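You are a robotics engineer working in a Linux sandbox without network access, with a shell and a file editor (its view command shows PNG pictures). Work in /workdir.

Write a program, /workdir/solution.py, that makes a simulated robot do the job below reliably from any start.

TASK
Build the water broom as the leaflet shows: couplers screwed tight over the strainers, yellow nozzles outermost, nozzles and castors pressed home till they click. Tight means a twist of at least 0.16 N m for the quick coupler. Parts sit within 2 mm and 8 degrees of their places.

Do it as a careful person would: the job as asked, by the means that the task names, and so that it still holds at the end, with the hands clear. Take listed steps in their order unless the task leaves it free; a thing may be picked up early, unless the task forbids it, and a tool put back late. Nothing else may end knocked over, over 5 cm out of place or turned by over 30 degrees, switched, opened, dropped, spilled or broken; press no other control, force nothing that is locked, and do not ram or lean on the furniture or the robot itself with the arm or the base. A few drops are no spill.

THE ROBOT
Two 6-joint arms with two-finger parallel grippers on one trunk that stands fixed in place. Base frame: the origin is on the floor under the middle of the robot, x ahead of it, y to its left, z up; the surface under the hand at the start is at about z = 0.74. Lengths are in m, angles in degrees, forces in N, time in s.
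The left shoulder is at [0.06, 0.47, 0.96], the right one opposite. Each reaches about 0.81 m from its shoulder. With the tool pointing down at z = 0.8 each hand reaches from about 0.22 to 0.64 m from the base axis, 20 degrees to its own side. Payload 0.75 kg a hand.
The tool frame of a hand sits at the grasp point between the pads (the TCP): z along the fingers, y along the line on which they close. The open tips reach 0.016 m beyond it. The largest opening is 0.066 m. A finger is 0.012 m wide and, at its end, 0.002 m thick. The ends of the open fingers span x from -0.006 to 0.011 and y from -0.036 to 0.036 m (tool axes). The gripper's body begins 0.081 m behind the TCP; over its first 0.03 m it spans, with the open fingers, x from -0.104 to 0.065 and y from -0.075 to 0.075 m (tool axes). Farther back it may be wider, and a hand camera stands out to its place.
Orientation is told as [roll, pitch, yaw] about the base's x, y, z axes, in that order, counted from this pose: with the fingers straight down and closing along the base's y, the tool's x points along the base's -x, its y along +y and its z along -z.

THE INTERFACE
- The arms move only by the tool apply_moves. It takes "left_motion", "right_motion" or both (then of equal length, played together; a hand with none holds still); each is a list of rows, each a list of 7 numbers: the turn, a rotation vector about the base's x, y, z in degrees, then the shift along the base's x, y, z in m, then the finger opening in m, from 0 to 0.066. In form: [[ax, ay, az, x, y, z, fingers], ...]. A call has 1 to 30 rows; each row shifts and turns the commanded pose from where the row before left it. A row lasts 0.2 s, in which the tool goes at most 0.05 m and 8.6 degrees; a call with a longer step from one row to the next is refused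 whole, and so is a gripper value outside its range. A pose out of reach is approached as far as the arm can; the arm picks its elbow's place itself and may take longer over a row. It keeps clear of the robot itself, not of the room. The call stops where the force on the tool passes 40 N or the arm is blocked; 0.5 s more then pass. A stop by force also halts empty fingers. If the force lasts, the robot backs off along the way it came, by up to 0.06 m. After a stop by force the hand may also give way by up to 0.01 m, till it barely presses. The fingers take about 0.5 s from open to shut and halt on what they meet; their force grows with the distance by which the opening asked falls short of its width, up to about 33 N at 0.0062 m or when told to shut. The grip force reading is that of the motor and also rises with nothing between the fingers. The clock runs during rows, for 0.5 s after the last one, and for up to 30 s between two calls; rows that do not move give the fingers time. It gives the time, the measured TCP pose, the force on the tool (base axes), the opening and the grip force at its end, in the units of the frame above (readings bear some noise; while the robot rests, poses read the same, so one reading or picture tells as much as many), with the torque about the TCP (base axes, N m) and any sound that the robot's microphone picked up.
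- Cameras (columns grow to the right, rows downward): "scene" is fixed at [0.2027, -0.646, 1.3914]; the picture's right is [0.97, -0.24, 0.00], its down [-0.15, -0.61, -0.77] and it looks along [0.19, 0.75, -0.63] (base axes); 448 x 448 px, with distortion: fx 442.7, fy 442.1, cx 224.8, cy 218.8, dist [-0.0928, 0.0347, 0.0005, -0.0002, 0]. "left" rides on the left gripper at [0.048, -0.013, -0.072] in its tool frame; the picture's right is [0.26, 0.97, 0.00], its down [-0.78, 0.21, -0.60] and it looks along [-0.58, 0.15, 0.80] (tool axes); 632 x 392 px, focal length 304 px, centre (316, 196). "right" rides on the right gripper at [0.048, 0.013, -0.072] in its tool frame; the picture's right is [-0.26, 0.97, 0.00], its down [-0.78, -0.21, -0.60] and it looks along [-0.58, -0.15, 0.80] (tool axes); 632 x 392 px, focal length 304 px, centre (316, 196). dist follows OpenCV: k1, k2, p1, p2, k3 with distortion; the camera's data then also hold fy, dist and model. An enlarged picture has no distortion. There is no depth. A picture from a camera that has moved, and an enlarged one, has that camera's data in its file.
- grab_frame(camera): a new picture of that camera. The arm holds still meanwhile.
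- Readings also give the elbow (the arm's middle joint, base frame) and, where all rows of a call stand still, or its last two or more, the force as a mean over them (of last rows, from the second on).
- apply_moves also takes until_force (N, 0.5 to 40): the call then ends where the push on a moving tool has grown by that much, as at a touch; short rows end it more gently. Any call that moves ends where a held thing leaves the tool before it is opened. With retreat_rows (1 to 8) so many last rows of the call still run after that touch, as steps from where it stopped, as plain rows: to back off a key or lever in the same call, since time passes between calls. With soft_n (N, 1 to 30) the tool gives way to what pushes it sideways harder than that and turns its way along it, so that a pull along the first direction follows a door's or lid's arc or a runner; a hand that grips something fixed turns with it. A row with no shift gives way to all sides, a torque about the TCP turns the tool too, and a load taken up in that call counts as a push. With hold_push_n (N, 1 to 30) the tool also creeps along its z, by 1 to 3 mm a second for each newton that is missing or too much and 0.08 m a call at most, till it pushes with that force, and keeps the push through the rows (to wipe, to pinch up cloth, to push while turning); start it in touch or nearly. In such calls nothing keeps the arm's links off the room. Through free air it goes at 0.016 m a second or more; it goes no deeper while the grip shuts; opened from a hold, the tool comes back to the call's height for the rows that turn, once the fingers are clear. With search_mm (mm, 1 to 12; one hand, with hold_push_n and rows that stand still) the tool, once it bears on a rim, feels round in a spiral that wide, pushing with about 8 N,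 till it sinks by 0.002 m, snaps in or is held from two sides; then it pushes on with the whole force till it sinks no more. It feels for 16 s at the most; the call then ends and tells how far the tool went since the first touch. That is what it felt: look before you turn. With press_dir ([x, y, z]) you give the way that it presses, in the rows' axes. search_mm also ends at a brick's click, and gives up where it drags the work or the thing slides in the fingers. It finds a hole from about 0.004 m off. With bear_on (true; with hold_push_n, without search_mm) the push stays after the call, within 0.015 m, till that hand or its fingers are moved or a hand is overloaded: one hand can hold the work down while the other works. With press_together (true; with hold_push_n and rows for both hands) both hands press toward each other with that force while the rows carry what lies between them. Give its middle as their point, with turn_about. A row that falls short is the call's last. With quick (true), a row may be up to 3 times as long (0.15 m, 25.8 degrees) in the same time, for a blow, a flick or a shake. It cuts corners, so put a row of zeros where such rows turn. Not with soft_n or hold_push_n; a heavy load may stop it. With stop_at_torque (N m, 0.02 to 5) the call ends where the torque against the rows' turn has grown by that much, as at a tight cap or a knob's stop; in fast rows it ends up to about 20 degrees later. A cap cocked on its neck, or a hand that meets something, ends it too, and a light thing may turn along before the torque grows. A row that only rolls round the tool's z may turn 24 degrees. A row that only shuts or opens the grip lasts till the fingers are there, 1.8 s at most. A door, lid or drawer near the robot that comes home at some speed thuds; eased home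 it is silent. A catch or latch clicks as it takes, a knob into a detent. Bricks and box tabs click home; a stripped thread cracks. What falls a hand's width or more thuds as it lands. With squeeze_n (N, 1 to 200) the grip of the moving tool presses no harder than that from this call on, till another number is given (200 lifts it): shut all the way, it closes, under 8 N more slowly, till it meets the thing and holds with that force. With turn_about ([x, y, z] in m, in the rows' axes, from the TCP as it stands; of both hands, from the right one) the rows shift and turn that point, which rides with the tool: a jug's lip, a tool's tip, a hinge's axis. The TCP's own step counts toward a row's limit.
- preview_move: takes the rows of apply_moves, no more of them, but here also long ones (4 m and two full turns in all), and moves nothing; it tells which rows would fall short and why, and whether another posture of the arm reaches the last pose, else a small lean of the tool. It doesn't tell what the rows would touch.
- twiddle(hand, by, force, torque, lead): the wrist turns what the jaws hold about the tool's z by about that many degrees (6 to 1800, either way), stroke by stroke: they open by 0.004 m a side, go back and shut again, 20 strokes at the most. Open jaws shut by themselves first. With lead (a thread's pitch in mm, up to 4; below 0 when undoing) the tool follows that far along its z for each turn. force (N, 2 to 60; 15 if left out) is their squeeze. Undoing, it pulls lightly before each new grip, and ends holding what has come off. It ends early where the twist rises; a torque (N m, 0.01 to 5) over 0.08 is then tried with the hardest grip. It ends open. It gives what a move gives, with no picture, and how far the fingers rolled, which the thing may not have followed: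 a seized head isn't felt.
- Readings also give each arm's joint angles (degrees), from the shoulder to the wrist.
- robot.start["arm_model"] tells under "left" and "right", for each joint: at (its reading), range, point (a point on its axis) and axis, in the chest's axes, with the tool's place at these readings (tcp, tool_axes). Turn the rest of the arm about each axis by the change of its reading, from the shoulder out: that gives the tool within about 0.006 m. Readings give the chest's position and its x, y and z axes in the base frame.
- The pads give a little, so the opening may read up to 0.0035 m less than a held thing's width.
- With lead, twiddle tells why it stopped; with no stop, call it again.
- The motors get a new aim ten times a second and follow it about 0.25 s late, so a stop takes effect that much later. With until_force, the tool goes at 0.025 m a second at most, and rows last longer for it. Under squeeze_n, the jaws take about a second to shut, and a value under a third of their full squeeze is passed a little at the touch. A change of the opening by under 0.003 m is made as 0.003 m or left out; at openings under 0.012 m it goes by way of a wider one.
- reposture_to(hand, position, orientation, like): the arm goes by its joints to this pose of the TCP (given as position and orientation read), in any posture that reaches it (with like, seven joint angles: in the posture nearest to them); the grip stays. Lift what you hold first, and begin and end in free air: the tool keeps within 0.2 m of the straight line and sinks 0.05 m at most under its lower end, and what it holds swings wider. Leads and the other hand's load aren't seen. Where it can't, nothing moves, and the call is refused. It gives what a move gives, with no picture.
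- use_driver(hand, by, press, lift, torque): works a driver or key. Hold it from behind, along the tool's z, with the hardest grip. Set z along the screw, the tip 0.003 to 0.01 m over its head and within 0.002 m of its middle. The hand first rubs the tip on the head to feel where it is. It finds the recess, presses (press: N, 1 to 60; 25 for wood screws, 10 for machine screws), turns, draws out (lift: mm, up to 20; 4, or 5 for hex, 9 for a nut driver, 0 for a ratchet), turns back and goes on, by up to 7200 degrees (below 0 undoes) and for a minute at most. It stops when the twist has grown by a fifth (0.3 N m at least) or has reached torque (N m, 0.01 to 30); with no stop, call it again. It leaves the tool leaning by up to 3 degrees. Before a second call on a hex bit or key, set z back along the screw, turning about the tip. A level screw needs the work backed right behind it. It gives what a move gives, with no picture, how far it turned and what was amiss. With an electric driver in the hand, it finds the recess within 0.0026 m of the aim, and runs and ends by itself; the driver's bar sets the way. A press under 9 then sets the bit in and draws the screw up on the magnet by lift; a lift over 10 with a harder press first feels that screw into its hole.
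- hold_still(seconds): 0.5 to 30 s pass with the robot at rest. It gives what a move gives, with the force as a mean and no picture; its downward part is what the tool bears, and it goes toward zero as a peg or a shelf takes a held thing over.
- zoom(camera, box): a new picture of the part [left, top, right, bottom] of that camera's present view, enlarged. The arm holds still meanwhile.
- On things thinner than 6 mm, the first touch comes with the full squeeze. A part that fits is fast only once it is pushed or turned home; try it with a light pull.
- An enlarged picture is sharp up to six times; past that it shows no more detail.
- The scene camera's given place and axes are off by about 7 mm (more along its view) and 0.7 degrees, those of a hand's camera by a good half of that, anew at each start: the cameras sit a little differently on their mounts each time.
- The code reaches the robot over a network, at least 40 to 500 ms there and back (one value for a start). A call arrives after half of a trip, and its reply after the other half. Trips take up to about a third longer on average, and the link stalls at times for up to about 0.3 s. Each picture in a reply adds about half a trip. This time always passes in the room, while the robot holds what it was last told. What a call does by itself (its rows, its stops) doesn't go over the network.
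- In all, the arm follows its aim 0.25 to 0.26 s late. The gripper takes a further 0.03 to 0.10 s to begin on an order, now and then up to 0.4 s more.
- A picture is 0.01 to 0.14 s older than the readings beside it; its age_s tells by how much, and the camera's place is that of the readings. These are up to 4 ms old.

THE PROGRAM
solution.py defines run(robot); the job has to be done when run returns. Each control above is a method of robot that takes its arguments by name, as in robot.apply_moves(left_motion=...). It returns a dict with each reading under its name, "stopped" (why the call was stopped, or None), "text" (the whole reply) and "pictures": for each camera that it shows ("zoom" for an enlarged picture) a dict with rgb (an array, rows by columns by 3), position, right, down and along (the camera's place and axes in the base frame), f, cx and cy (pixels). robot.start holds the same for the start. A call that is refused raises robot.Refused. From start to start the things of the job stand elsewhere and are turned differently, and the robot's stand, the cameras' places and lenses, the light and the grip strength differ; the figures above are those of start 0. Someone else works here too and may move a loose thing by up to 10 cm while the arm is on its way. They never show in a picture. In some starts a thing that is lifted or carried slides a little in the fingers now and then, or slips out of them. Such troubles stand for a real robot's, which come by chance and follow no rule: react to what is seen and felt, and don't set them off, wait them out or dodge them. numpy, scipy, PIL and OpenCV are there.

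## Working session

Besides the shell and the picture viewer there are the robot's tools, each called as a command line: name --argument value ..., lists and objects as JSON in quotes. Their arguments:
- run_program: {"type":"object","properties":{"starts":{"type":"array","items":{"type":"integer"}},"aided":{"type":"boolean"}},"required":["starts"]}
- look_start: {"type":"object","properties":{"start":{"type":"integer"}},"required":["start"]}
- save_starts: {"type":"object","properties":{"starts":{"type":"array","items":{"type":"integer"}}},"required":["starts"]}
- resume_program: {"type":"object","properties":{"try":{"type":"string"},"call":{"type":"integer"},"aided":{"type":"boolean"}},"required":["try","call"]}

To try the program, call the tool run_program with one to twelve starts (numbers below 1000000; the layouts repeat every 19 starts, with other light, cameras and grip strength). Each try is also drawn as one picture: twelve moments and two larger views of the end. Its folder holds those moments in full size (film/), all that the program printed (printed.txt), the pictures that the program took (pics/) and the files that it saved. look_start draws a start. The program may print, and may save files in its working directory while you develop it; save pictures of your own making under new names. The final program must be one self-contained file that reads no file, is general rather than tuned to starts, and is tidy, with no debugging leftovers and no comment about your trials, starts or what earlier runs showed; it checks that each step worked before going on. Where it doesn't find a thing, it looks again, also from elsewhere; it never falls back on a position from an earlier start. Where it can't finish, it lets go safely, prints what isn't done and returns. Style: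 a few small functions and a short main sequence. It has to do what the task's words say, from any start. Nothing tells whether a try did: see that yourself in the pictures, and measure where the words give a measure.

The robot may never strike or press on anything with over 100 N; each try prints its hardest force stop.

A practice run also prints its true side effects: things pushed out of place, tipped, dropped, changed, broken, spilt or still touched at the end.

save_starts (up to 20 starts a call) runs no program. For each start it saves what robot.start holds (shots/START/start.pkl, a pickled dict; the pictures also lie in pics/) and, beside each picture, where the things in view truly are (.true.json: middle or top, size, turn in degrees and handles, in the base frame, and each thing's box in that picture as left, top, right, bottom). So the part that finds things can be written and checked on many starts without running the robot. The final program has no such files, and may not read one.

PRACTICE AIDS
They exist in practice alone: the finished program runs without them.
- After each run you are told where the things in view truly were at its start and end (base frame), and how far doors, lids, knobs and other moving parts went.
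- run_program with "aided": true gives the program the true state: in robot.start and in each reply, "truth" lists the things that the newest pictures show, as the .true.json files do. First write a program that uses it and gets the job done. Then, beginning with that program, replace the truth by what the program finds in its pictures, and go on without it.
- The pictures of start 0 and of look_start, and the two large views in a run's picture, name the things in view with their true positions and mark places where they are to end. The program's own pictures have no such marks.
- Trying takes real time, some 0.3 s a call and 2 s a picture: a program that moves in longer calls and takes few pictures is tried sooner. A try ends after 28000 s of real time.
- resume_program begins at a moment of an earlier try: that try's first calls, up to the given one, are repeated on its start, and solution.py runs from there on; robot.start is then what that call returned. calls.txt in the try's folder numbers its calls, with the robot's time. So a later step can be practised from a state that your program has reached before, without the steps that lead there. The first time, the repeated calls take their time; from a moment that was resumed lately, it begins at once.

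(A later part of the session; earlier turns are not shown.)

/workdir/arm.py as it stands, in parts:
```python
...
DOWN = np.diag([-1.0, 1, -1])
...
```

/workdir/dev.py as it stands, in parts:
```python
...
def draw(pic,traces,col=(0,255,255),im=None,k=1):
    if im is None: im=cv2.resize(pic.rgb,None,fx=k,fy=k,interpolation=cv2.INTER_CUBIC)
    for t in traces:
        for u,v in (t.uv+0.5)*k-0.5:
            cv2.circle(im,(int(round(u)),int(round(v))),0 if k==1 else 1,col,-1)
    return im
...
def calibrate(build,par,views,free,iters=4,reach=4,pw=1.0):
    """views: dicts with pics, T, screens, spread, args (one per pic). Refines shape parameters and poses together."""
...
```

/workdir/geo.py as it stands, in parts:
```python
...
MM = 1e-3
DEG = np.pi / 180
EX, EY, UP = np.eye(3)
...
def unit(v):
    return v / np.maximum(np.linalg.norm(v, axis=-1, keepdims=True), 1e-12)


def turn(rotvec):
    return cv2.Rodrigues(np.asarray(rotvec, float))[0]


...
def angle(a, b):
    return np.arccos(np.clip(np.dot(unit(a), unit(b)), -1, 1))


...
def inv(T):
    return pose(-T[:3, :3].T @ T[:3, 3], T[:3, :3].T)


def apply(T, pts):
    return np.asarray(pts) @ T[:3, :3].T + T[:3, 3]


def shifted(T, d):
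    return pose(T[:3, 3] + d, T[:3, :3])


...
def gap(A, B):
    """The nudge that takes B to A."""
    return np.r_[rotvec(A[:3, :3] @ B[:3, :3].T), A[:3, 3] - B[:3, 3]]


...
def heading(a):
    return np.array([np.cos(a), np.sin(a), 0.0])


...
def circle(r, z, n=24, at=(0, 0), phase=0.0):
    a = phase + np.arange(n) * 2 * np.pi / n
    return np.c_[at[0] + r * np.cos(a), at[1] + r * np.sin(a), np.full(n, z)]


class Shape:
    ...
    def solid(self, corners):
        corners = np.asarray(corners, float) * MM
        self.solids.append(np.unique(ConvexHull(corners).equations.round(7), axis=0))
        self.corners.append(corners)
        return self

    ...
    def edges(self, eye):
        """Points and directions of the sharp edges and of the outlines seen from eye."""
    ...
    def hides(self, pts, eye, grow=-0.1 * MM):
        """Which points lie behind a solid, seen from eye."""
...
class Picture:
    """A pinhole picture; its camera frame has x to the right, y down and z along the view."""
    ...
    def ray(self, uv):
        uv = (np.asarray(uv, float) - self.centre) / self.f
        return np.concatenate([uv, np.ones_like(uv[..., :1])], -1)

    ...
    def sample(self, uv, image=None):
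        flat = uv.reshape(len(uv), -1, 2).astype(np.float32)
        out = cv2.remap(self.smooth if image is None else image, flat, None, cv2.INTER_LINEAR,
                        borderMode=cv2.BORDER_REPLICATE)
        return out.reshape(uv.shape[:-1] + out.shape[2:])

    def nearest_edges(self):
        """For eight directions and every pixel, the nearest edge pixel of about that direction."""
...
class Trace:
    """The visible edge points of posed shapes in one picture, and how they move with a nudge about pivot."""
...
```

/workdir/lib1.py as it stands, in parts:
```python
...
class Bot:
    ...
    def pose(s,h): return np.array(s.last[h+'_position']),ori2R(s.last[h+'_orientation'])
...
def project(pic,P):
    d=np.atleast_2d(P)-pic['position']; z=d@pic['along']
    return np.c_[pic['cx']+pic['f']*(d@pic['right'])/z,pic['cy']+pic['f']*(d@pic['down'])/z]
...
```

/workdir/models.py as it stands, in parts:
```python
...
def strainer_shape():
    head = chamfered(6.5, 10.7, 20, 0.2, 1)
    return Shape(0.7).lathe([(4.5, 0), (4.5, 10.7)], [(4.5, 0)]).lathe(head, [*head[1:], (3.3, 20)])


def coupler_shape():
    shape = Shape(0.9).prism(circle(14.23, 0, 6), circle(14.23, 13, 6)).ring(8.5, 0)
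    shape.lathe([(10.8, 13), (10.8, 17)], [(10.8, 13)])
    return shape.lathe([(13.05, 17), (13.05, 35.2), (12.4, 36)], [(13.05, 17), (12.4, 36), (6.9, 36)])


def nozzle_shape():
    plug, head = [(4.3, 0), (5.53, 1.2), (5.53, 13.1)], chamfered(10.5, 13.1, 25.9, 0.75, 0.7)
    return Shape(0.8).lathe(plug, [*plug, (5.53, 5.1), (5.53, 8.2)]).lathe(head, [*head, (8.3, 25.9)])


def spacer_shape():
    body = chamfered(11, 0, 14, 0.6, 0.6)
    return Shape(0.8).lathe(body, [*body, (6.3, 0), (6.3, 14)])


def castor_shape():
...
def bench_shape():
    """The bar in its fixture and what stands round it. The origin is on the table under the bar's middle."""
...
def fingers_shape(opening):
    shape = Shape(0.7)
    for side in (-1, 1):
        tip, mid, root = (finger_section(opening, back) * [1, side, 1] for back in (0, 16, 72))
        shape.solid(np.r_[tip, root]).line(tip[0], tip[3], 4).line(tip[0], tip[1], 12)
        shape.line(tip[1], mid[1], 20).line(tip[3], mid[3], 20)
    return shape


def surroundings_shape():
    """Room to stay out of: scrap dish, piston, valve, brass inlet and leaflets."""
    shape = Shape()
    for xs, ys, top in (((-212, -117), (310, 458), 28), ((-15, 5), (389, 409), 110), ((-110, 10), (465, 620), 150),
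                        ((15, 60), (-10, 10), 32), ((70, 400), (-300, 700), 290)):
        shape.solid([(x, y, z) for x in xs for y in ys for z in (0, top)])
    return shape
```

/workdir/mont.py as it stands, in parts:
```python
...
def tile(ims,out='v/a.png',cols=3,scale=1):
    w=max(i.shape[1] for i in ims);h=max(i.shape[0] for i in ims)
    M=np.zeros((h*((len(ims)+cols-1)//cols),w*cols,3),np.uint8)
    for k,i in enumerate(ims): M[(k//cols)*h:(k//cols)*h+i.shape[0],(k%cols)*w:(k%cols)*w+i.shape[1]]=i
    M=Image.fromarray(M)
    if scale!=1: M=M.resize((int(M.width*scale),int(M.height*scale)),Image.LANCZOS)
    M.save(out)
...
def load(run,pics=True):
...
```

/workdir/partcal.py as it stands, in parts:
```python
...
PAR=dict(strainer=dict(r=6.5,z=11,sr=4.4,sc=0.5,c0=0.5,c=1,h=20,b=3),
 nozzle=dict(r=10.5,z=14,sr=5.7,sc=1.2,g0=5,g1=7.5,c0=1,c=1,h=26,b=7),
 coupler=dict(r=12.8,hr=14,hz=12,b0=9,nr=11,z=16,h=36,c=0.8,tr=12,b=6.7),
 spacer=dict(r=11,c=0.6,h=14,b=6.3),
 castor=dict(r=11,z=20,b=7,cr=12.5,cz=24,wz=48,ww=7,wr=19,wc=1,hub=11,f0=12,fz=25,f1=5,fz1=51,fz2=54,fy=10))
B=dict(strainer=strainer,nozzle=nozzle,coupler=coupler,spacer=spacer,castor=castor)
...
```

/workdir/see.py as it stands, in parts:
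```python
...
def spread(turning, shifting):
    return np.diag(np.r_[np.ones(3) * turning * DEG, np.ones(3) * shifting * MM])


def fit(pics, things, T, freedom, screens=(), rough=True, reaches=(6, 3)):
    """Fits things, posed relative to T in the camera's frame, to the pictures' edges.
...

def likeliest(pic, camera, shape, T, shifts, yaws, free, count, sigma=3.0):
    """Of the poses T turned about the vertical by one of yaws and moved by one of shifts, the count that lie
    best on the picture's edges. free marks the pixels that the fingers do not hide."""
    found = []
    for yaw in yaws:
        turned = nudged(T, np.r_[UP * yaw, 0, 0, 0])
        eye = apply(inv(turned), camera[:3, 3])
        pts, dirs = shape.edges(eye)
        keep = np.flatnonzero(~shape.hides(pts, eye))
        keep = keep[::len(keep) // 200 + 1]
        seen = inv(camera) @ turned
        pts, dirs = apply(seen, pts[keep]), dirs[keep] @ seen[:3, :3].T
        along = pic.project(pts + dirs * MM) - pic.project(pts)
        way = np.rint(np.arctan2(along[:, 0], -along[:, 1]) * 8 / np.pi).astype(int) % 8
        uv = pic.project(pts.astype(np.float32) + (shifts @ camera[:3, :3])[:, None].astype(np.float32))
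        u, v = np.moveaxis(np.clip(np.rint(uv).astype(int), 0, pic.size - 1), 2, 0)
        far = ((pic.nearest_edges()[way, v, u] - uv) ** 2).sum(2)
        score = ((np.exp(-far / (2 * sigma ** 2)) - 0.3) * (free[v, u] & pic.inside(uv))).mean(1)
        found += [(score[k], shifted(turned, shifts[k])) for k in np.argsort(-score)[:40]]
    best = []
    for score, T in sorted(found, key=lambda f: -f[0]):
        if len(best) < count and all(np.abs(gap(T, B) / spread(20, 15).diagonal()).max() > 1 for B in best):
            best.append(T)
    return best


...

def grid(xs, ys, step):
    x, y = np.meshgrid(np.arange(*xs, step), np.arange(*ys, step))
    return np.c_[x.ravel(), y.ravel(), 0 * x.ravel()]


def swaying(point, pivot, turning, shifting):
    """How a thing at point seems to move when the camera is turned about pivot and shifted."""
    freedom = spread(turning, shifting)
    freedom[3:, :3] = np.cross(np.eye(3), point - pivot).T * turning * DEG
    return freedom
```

View /workdir/v/a.png

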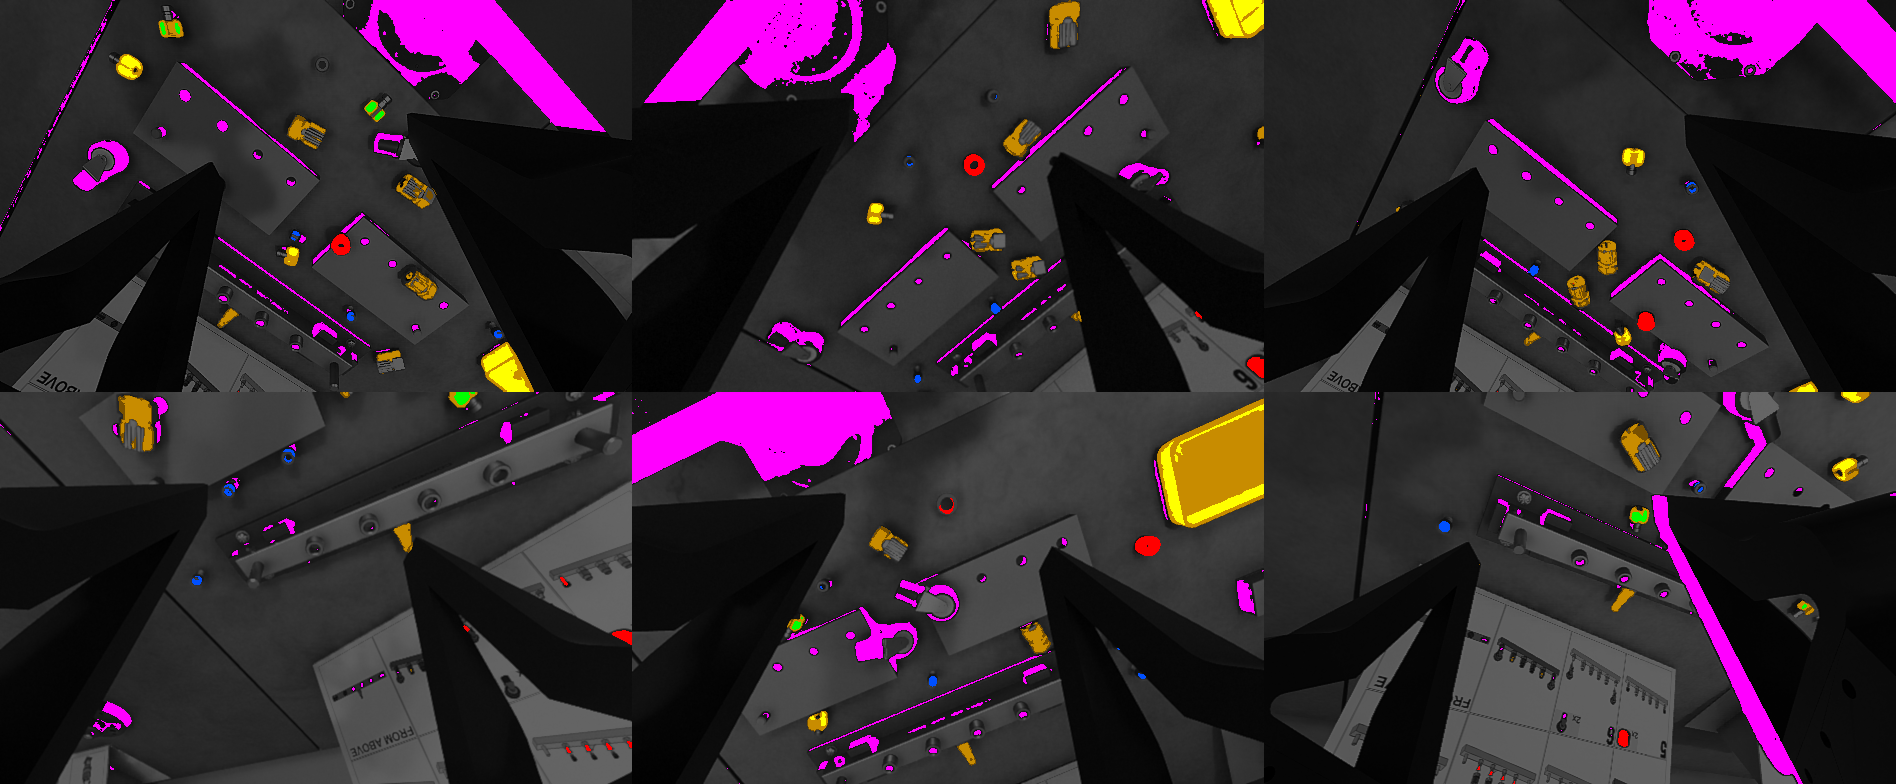

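```bash
cd /workdir; python3 - <<'EOF'
s=open('see.py').read()
a=s.index('def likeliest'); b=s.index('def grid')
s=s[:a]+'''def likeliest(pic, camera, shape, poses, shifts, free, count, sigma=3.0):
    """Of the poses, each moved by each of the shifts, so many unlike ones that lie best on the picture's edges.
    free marks the pixels that the fingers do not hide."""
    found = []
    for T in poses:
        eye = apply(inv(T), camera[:3, 3])
        pts, dirs = shape.edges(eye)
        keep = np.arange(0, len(pts), len(pts) // 500 + 1)
        keep = keep[~shape.hides(pts[keep], eye)]
        seen = inv(camera) @ T
        pts, dirs = apply(seen, pts[keep]), dirs[keep] @ seen[:3, :3].T
        along = pic.project(pts + dirs * MM) - pic.project(pts)
        way = np.rint(np.arctan2(along[:, 0], -along[:, 1]) * 8 / np.pi).astype(int) % 8
        uv = pic.project(pts + (shifts @ camera[:3, :3])[:, None])
        u, v = np.moveaxis(np.clip(np.rint(uv).astype(int), 0, pic.size - 1), 2, 0)
        far = ((pic.nearest_edges()[way, v, u] - uv) ** 2).sum(2)
        score = ((np.exp(-far / (2 * sigma ** 2)) - 0.3) * (free[v, u] & pic.inside(uv))).mean(1)
        found += [(score[k], shifted(T, shifts[k])) for k in np.argsort(-score)[:5 * count]]
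    best = []
    for score, T in sorted(found, key=lambda f: -f[0]):
        if len(best) < count and all(np.abs(gap(T, B) / spread(25, 15).diagonal()).max() > 1 for B in best):
            best.append(T)
    return best


def outline(pic, solids, T, grow=0):
    """The pixels that convex solids, posed by T in the camera's frame, cover."""
    mask = np.zeros(pic.rgb.shape[:2], np.uint8)
    for corners in solids:
        pts = apply(T, corners)
        if pts[:, 2].max() > 0.01:
            hull = cv2.convexHull(np.rint(pic.project(pts).clip(-2e4, 2e4)).astype(np.int32))
            cv2.fillConvexPoly(mask, hull, 1)
    return cv2.dilate(mask, np.ones((2 * grow + 1,) * 2, np.uint8)) > 0


'''+s[b:]
open('see.py','w').write(s)
s=open('models.py').read()
s=s.replace('''        shape.solid(np.r_[tip, root]).line''','''        shape.solid(np.r_[tip, root + np.outer([1, 0, 0, 1], [4, 0, 0])]).line''')
open('models.py','w').write(s)
EOF
cat > scene.py <<'EOF'
from see import *


# ---------------------------------------------------------------- the parts and where they lie

class Kind:
    """A sort of part. Lengths are given in mm: its height, the radius it lies on, the height of the middle of
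    its coloured solid (the index of which is coloured), and the ways it may be rolled when it lies."""

    def __init__(self, name, colour, shape, height, radius, middle, coloured, rolls=(0,)):
        self.name, self.colour, self.shape, self.rolls = name, colour, shape, np.array(rolls) * DEG
        self.height, self.radius, self.middle = height * MM, radius * MM, middle * MM
        self.coloured = [shape.corners[k] for k in coloured]

    def resting(self, point, step):
        """Its poses at rest over a point of a level surface, turned in steps: lying, upright and upside down."""
        lying = [pose(point + UP * self.radius - heading(a) * self.middle,
                      turn(UP * a) @ turn(EY * np.pi / 2) @ turn(UP * (roll + np.pi / 2)))
                 for a in np.arange(0, 2 * np.pi, step) for roll in self.rolls]
        turns = np.arange(0, 2 * np.pi, step) if self.name == "castor" else self.rolls
        upright = [pose(point, turn(UP * a)) for a in turns]
        return lying, upright, [T @ pose(UP * self.height, DOWN) for T in upright]


STRAINER = Kind("strainer", "blue", strainer_shape(), 20, 6.5, 15, [1])
COUPLER = Kind("coupler", "brass", coupler_shape(), 36, 13, 18, [0, 1, 2], (0, 20, 40))
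YELLOW = Kind("yellow nozzle", "yellow", nozzle_shape(), 26, 10.5, 19.5, [1])
GREEN = Kind("green nozzle", "green", nozzle_shape(), 26, 10.5, 19.5, [1])
SPACER = Kind("spacer", "red", spacer_shape(), 14, 11, 7, [0])
CASTOR = Kind("castor", "black", castor_shape(), 67, 12, 33, [0, 1, 2], (0, 180))
KINDS = STRAINER, COUPLER, YELLOW, GREEN, SPACER, CASTOR
BENCH, SURROUNDINGS = bench_shape(), surroundings_shape()
PLACE = np.eye(4)


def colours(pic, table):
    """A mask for each colour of part, judged against the table's colour under the same light."""
    r, g, b = np.moveaxis(np.log(pic.smooth + 6) - table, 2, 0)
    warm = (g - b > 0.22) & (r - g > -0.4)
    return {"blue": (b - g + 0.6 * (r - g) > 0.3) & (g - r > 0.3), "red": r - g > 0.4, "brass": warm,
            "green": (g - r > 0.75) & (g - b > 0.05), "yellow": warm & (g - b > 0.6),
            "black": (r < -0.9) & (np.abs(b - g - 0.33) < 0.25) & (np.abs(g - r - 0.3) < 0.25)}


def evidence(pic, kind, T, share, count, mask, free):
    """How well a fitted pose explains the picture: by its edges, and by the colour within its outline."""
    covered = outline(pic, kind.coloured, T)
    near = outline(pic, kind.shape.corners, T, grow=int(2 * MM * pic.f / T[2, 3]))
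    rim = outline(pic, kind.shape.corners, T, grow=int(5 * MM * pic.f / T[2, 3])) & ~near
    inside = (mask & covered & free).sum() / max((covered & free).sum(), 1)
    return share + 0.4 * min(inside, 0.6) - 0.5 * (mask & rim & free).sum() / max((rim & free).sum(), 1)


def recognise(pic, camera, kinds, point, table, free, screens):
    """The kind, pose and evidence of the part that an enlarged picture shows over point."""
    masks, results = colours(pic, table), []
    for kind in kinds:
        reach = 0.35 * kind.height + 4 * MM
        shifts = grid((-reach, reach), (-reach, reach), 1.2 * MM + kind.height / 50)
        centre = pose(UP * kind.height / 2)
        for poses, count in zip(kind.resting(point, 15 * DEG), (4, 1, kind is not CASTOR and kind is not SPACER)):
            for T in likeliest(pic, camera, kind.shape, poses, shifts, free, count, 1.3 * MM * pic.f / 0.3):
                freedom = spread(8, 2.5)
                T, share, count, _ = fit([pic], [(kind.shape, inv(centre))], inv(camera) @ T @ centre, freedom, screens)
                T = T @ inv(centre)
                if count > 20:
                    results.append((evidence(pic, kind, T, share, count, masks[kind.colour], free), kind, camera @ T, share))
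    return sorted(results, key=lambda r: -r[0])
EOF
cat > t6.py <<'EOF'
from dev import draw,tile,load,pickle,np
from scene import *
import sys,time
V=pickle.load(open('t2.pkl','rb'))
BARS={0:(.552,-.005),1:(.552,.095),2:(.552,.045),3:(.552,-.005),4:(.552,-.005),5:(.552,.145),6:(.602,.045),7:(.552,-.005),8:(.552,.145),9:(.552,.095)}
KN={'jet strainer':STRAINER,'quick coupler':COUPLER,'yellow nozzle':YELLOW,'green nozzle':GREEN,'height spacer':SPACER,'swivel castor':CASTOR}
bad=[];stats=[]
for s in map(int,sys.argv[2:]):
    L=load(f'009_start{s}'); truth=L[0][2]['truth']; B=pose((*BARS[s],0.74)); i=-1
    for e in L:
        if e[0]=='grab_frame':
            i+=1; base,T,scr=V[s][i][:3]; M=inv(scr[0][1]); scr=[(fingers_shape(0.066),inv(M),MM)]
            f=fit([base],[(BENCH,PLACE)],T,swaying(T[:3,3],inv(M)[:3,3],1,3),scr); T=f[0]; C=B@inv(T)
            l=np.log(base.smooth+6); uv=base.project(apply(T,grid((-0.29,0.04),(-0.27,0.3),0.01))); free=~outline(base,scr[0][0].corners,inv(M),4)&~outline(base,BENCH.corners,T)
            uv=uv[base.inside(uv)]; uv=uv[base.sample(uv,free.astype(np.uint8))>0]; table=np.median(base.sample(uv,l),0) if len(uv) else None
        if e[0]=='zoom':
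            pic=Picture(e[2]['pictures']['zoom']); t=min(truth,key=lambda t:np.linalg.norm(pic.project(apply(inv(pic.read),t['centre']))-[316,196]))
            kind=KN[t['name']]; c=np.array(t['centre']); free=~outline(pic,scr[0][0].corners,inv(M),10)
            cov=outline(pic,[circle(kind.height/2,0)*[1,1,0]+c],inv(C))
            if (cov&free).sum()<0.9*cov.sum() or not pic.inside(pic.project(apply(inv(C),c)),60): continue
            t0=time.time(); p=np.r_[c[:2]+np.random.normal(size=2)*0.002,0.757 if t['foot_top_z'][0]>0.75 else 0.74]
            r=recognise(pic,C,[YELLOW,COUPLER] if kind in (YELLOW,COUPLER) else [kind],p,table,free,scr+[(BENCH,T,-MM)])
            ev,k,P,sh=r[0]; err=(apply(P,UP*k.height/2)-c)*1e3; tilt=angle(P[:3,2],UP)/DEG
            dy=(np.arctan2(P[1,2],P[0,2])/DEG-t['yaw'])%360
            ok=k is kind and np.linalg.norm(err)<7 and (abs(tilt-t['tilt'])<12 or kind is SPACER) and (t['tilt']<20 or kind in(CASTOR,SPACER) or abs(dy-180)<12)
            alt=[x[0] for x in r if x[1] is not k or angle(x[2][:3,2],P[:3,2])>20*DEG]
            stats.append((kind.name,ev,max(alt+[0]),time.time()-t0,*err,ok))
            if not ok or ev<0.85:
                print(s,i,kind.name,'ok' if ok else 'BAD',k.name,round(ev,2),round(sh,2),'alt',round(max(alt+[0]),2),err,round(tilt),t['tilt'],round(dy))
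                bad.append(draw(pic,[Trace(pic,[(k.shape,inv(C)@P)],np.zeros(3),scr)])[:,116:516])
for k in KINDS:
    a=np.array([x[1:] for x in stats if x[0]==k.name],float); print(k.name,len(a),'ev',a[:,0].min().round(2),a[:,0].mean().round(2),'alt',a[:,1].mean().round(2),a[:,1].max().round(2),'t',a[:,2].mean().round(1),'err',a[:,3:6].mean(0),a[:,3:6].std(0),a[:,6].mean().round(2))
if bad: tile(bad[:20],out=sys.argv[1],cols=5,scale=0.8)
EOF
export OMP_NUM_THREADS=1 OPENBLAS_NUM_THREADS=1; (python3 t6.py v/b.png 5 6 7 8 9 > b.txt &) ; time python3 t6.py v/a.png 0 1 2 3 4; sleep 8; cat b.txt
```

```text
0 2 strainer BAD strainer 1.04 0.8 alt 0.74 [ 1.57 -0.69  1.46] 89 90 91
0 3 strainer BAD strainer 1.22 0.98 alt 0.9 [ 2.62 -0.09  9.52] 1 0 85
0 4 coupler ok coupler 0.8 0.56 alt 0.69 [ 3.15 -0.65 -2.56] 89 88 179
0 5 strainer BAD strainer 1.17 0.93 alt 0.79 [0.08 0.89 7.39] 0 0 195
0 6 coupler BAD coupler 1.0 0.76 alt 0.69 [ 3.85 -1.06 -6.38] 88 88 180
0 7 strainer BAD strainer 1.18 0.94 alt 0.87 [ 0.96 -1.03  7.87] 0 0 48
1 2 coupler BAD coupler 1.01 0.77 alt 0.69 [ 4.3   0.42 -7.09] 88 88 181
1 4 strainer BAD strainer 1.21 0.97 alt 0.91 [2.36 0.61 8.5 ] 4 0 320
1 5 strainer BAD strainer 1.17 0.93 alt 0.7 [ 0.04 -0.05  7.54] 0 0 245
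1 7 strainer BAD strainer 1.16 0.92 alt 0.93 [0.51 0.68 8.68] 0 0 214
1 9 coupler BAD coupler 0.95 0.71 alt 0.71 [ 2.2  -0.93 -7.26] 87 88 180
2 1 strainer BAD strainer 1.17 0.93 alt 0.88 [ 2.46 -1.39 12.08] 1 0 69
2 3 castor ok castor 0.68 0.57 alt 0.37 [ 0.9  -2.04 -5.15] 85 76 270
2 5 strainer BAD strainer 1.17 0.93 alt 0.76 [2.2  2.35 7.65] 1 0 251
2 9 strainer BAD strainer 1.15 0.91 alt 0.85 [10.57  0.03  5.35] 4 0 312
3 0 strainer BAD strainer 1.21 0.97 alt 0.9 [ 2.73 -0.77  7.54] 6 0 327
3 2 coupler BAD coupler 0.95 0.71 alt 0.68 [ 4.23 -0.24 -6.3 ] 88 88 271
3 4 strainer BAD strainer 1.18 0.94 alt 0.87 [1.49 0.32 8.47] 6 0 72
3 5 strainer BAD strainer 1.17 0.93 alt 0.78 [0.43 1.72 7.1 ] 0 0 250
3 6 strainer BAD strainer 1.18 0.94 alt 0.87 [ 1.8  -0.8   7.59] 0 0 134
3 7 coupler BAD coupler 1.03 0.79 alt 0.79 [ 3.75  0.99 -4.92] 91 90 270
4 1 strainer BAD strainer 1.2 0.96 alt 0.89 [1.78 0.02 8.05] 4 0 294
4 3 strainer BAD strainer 1.21 0.97 alt 0.9 [ 2.51 -0.29  8.86] 4 0 211
4 5 coupler BAD coupler 0.86 0.62 alt 0.49 [ 4.78  0.44 -7.82] 89 88 179
4 6 strainer BAD strainer 1.15 0.91 alt 0.85 [2.21 0.4  8.05] 2 0 108
strainer 20 ev 1.04 1.16 alt 0.85 0.93 t 0.4 err [ 1.9  -0.03  7.41] [2.19 1.27 2.05] 0.15
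coupler 20 ev 0.8 0.97 alt 0.71 0.83 t 1.6 err [ 3.37 -0.06 -5.51] [0.75 0.86 1.13] 0.7
yellow nozzle 9 ev 0.88 1.02 alt 0.73 0.88 t 1.6 err [ 2.19 -0.18  1.05] [0.41 0.59 1.08] 1.0
green nozzle 10 ev 0.92 0.98 alt 0.73 0.87 t 0.6 err [2.28 0.17 0.4 ] [0.44 0.29 1.19] 1.0
spacer 11 ev 1.06 1.14 alt 0.56 0.68 t 0.5 err [ 2.38 -0.04 -0.13] [0.18 0.3  0.74] 1.0
castor 7 ev 0.68 1.01 alt 0.54 0.62 t 1.8 err [ 1.52 -0.4  -1.18] [1.2  2.42 1.67] 1.0
5 3 green nozzle BAD green nozzle 1.05 0.81 alt 0.79 [ 2.18 -0.15  0.01] 90 90 270
5 5 strainer BAD strainer 1.09 0.85 alt 0.75 [0.72 2.79 6.46] 1 0 97
5 5 strainer BAD strainer 1.15 0.91 alt 0.81 [0.99 2.08 7.85] 0 0 38
5 6 strainer BAD strainer 1.2 0.96 alt 0.9 [ 2.65 -0.48  6.64] 8 0 186
5 9 coupler BAD coupler 1.09 0.86 alt 0.58 [ 2.35  0.24 -7.92] 88 88 180
6 4 strainer BAD strainer 1.17 0.93 alt 0.88 [0.54 0.16 7.74] 0 0 101
6 4 strainer BAD strainer 1.16 0.92 alt 0.8 [-0.15 -2.11  7.84] 1 0 252
6 5 coupler BAD coupler 0.97 0.73 alt 0.76 [ 3.13 -1.62 -3.68] 91 90 267
6 6 castor ok castor 0.77 0.55 alt 0.39 [ 2.35  2.85 -3.26] 80 75 277
6 9 green nozzle BAD green nozzle 0.87 0.63 alt 0.68 [15.39 -2.13  1.39] 92 90 179
7 0 strainer BAD strainer 1.2 0.96 alt 0.88 [ 2.6  -0.03  8.1 ] 2 0 111
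7 1 strainer BAD strainer 1.14 0.9 alt 0.82 [ 0.16 -1.96  8.  ] 1 0 156
7 2 coupler BAD coupler 0.9 0.68 alt 0.73 [ 3.39  0.59 -4.79] 91 90 269
7 3 coupler BAD coupler 0.99 0.81 alt 0.69 [ 2.53 -0.35 -4.69] 88 88 88
7 4 strainer BAD strainer 1.19 0.95 alt 0.91 [2.5  0.11 8.66] 4 0 23
7 4 strainer BAD strainer 1.16 0.92 alt 0.87 [ 0.7  -0.46  8.21] 0 0 79
7 6 coupler BAD coupler 0.88 0.64 alt 0.69 [ 2.67 -1.08 -7.26] 88 88 180
8 3 coupler BAD coupler 0.9 0.73 alt 0.68 [ 3.89  0.29 -7.04] 89 88 180
8 4 strainer BAD strainer 1.2 0.96 alt 0.9 [2.48 0.26 7.07] 7 0 230
8 5 strainer BAD strainer 1.18 0.94 alt 0.82 [0.96 0.29 7.61] 1 0 87
9 2 coupler BAD coupler 1.0 0.76 alt 0.68 [ 3.58 -0.73 -7.24] 87 88 180
9 3 strainer BAD strainer 1.21 0.97 alt 0.8 [-0.44  1.51  8.97] 0 0 75
9 3 strainer BAD strainer 1.13 0.98 alt 0.81 [ 1.74 -0.34  9.59] 2 0 114
9 3 strainer BAD strainer 1.12 0.95 alt 0.77 [ 0.61 -1.63  8.89] 0 0 229
9 3 coupler BAD coupler 1.05 0.83 alt 0.69 [ 3.1  -0.99 -3.56] 90 90 84
9 4 strainer BAD strainer 1.12 0.88 alt 0.77 [0.04 1.58 7.66] 1 0 337
9 4 coupler BAD coupler 0.82 0.58 alt 0.73 [ 3.78 -0.45 -4.48] 91 88 87
9 9 coupler BAD coupler 1.02 0.78 alt 0.73 [ 2.73 -1.53 -6.61] 90 88 180
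strainer 20 ev 1.09 1.15 alt 0.83 0.91 t 0.4 err [0.76 0.01 7.37] [1.08 1.31 1.26] 0.25
coupler 20 ev 0.82 0.98 alt 0.72 0.83 t 1.6 err [ 3.23 -0.2  -5.09] [0.58 0.87 1.36] 0.5
yellow nozzle 10 ev 0.93 1.0 alt 0.77 0.95 t 1.5 err [ 2.21 -0.23  1.21] [0.5  0.41 0.78] 1.0
green nozzle 11 ev 0.87 0.98 alt 0.73 0.84 t 0.6 err [ 3.11 -0.2   0.1 ] [3.94 0.64 0.83] 0.82
spacer 9 ev 1.04 1.11 alt 0.55 0.6 t 0.5 err [ 2.18 -0.17  0.47] [0.51 0.26 0.9 ] 1.0
castor 9 ev 0.77 1.02 alt 0.53 0.64 t 1.6 err [ 2.74 -0.22 -1.36] [1.94 2.46 1.32] 1.0
real	1m32.961s
user	1m28.153s
sys	0m1.189s
```

```bash
cd /workdir; cat > t7.py <<'EOF'
from dev import *
from scene import *
import partcal as pc, sys
V=pickle.load(open('t2.pkl','rb')); W,PAR=pickle.load(open('partviews2.pkl','rb'))
BARS={0:(.552,-.005),1:(.552,.095),2:(.552,.045),3:(.552,-.005),4:(.552,-.005),5:(.552,.145),6:(.602,.045),7:(.552,-.005),8:(.552,.145),9:(.552,.095)}
KN={'jet strainer':STRAINER,'quick coupler':COUPLER,'yellow nozzle':YELLOW,'green nozzle':GREEN,'height spacer':SPACER,'swivel castor':CASTOR}
Z=[]
for s in range(10):
    L=load(f'009_start{s}'); truth=L[0][2]['truth']; B=pose((BARS[s][0]-0.0022,BARS[s][1],0.74)); i=-1
    for e in L:
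        if e[0]=='grab_frame':
            i+=1; base,T,scr=V[s][i][:3]; M=inv(scr[0][1]); scr=[(fingers_shape(0.066),inv(M),MM)]
            f=fit([base],[(BENCH,PLACE)],T,swaying(T[:3,3],inv(M)[:3,3],1,3),scr); T=f[0]; C=B@inv(T)
            l=np.log(base.smooth+6); uv=base.project(apply(T,grid((-0.29,0.04),(-0.27,0.3),0.01))); free=~outline(base,scr[0][0].corners,inv(M),4)&~outline(base,BENCH.corners,T)
            uv=uv[base.inside(uv)]; uv=uv[base.sample(uv,free.astype(np.uint8))>0]; table=np.median(base.sample(uv,l),0) if len(uv) else None
        if e[0]=='zoom':
            pic=Picture(e[2]['pictures']['zoom']); t=min(truth,key=lambda t:np.linalg.norm(pic.project(apply(inv(pic.read),t['centre']))-[316,196]))
            Z.append(dict(s=s,i=i,data=e[2]['pictures']['zoom'],t=t,C=C,B=B,M=M,table=table,n=f[2]))
pickle.dump(Z,open('zooms.pkl','wb'))
views={k:[] for k in ('strainer','coupler','nozzle','spacer')}
for z in Z:
    kind=KN[z['t']['name']]; key=z['t']['name'].split()[-1]
    if key not in views or len(views[key])>=12 or z['n']<900: continue
    pic=Picture(z['data']); C,M,t=z['C'],z['M'],z['t']; c=np.array(t['centre']); scr=[(fingers_shape(0.066),inv(M),MM),(BENCH,inv(C)@z['B'],-MM)]
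    free=~outline(pic,scr[0][0].corners,inv(M),10); cov=outline(pic,[circle(kind.height/2,0)*[1,1,0]+c],inv(C))
    if (cov&free).sum()<0.99*cov.sum(): continue
    sup=0.757 if t['foot_top_z'][0]>0.75 else 0.74
    ev,k,P,sh=recognise(pic,C,[kind],np.r_[c[:2],sup],z['table'],free,scr)[0]
    if ev<0.97: continue
    zc=sup+(kind.height/2 if t['tilt']<20 else dict(strainer=6.6,coupler=12.7,nozzle=10.5)[key]*MM)
    m=apply(P,UP*kind.height/2); ray=unit(m-C[:3,3]); P=shifted(P,ray*(zc-m[2])/ray[2])
    T=inv(C)@P; sp=spread(2,2); r=unit(T[:3,3]); sp[3:,3:]=(np.eye(3)-np.outer(r,r))*2*MM
    views[key].append(dict(pics=[pic],T=T,screens=scr,spread=sp))
PAR['coupler']['c']=0.8
for k in views:
    print(k)
    for reach in (4,3,3): calibrate(pc.B[k],PAR[k],views[k]+W.get(k,[]),list(PAR[k]),reach=reach,pw=0.3)
EOF
time python3 t7.py | cut -d'|' -f1 | awk 'NR%4==0 || NR%4==1'
```

```text
strainer
r=6.72(0.01) z=10.79(1.29) sr=4.90(0.04) sc=1.56(0.19) c0=0.29(1.29) c=1.00(0.01) h=20.23(0.14) b=3.46(0.01) 
coupler
r=12.86(0.01) hr=13.99(0.01) hz=12.85(0.01) b0=9.09(0.06) nr=10.91(0.02) z=16.75(0.01) h=35.46(0.01) c=0.80(1.83) tr=12.39(1.83) b=6.85(0.02) 
nozzle
r=10.48(0.01) z=13.00(0.02) sr=5.52(0.01) sc=1.21(0.02) g0=5.16(0.02) g1=8.20(0.02) c0=0.84(0.01) c=1.00(0.01) h=26.17(0.02) b=8.34(1.83) 
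spacer
r=10.91(0.01) c=0.01(0.01) h=13.17(0.10) b=6.37(0.01) 
real	1m22.719s
user	1m32.705s
sys	0m2.307s
```

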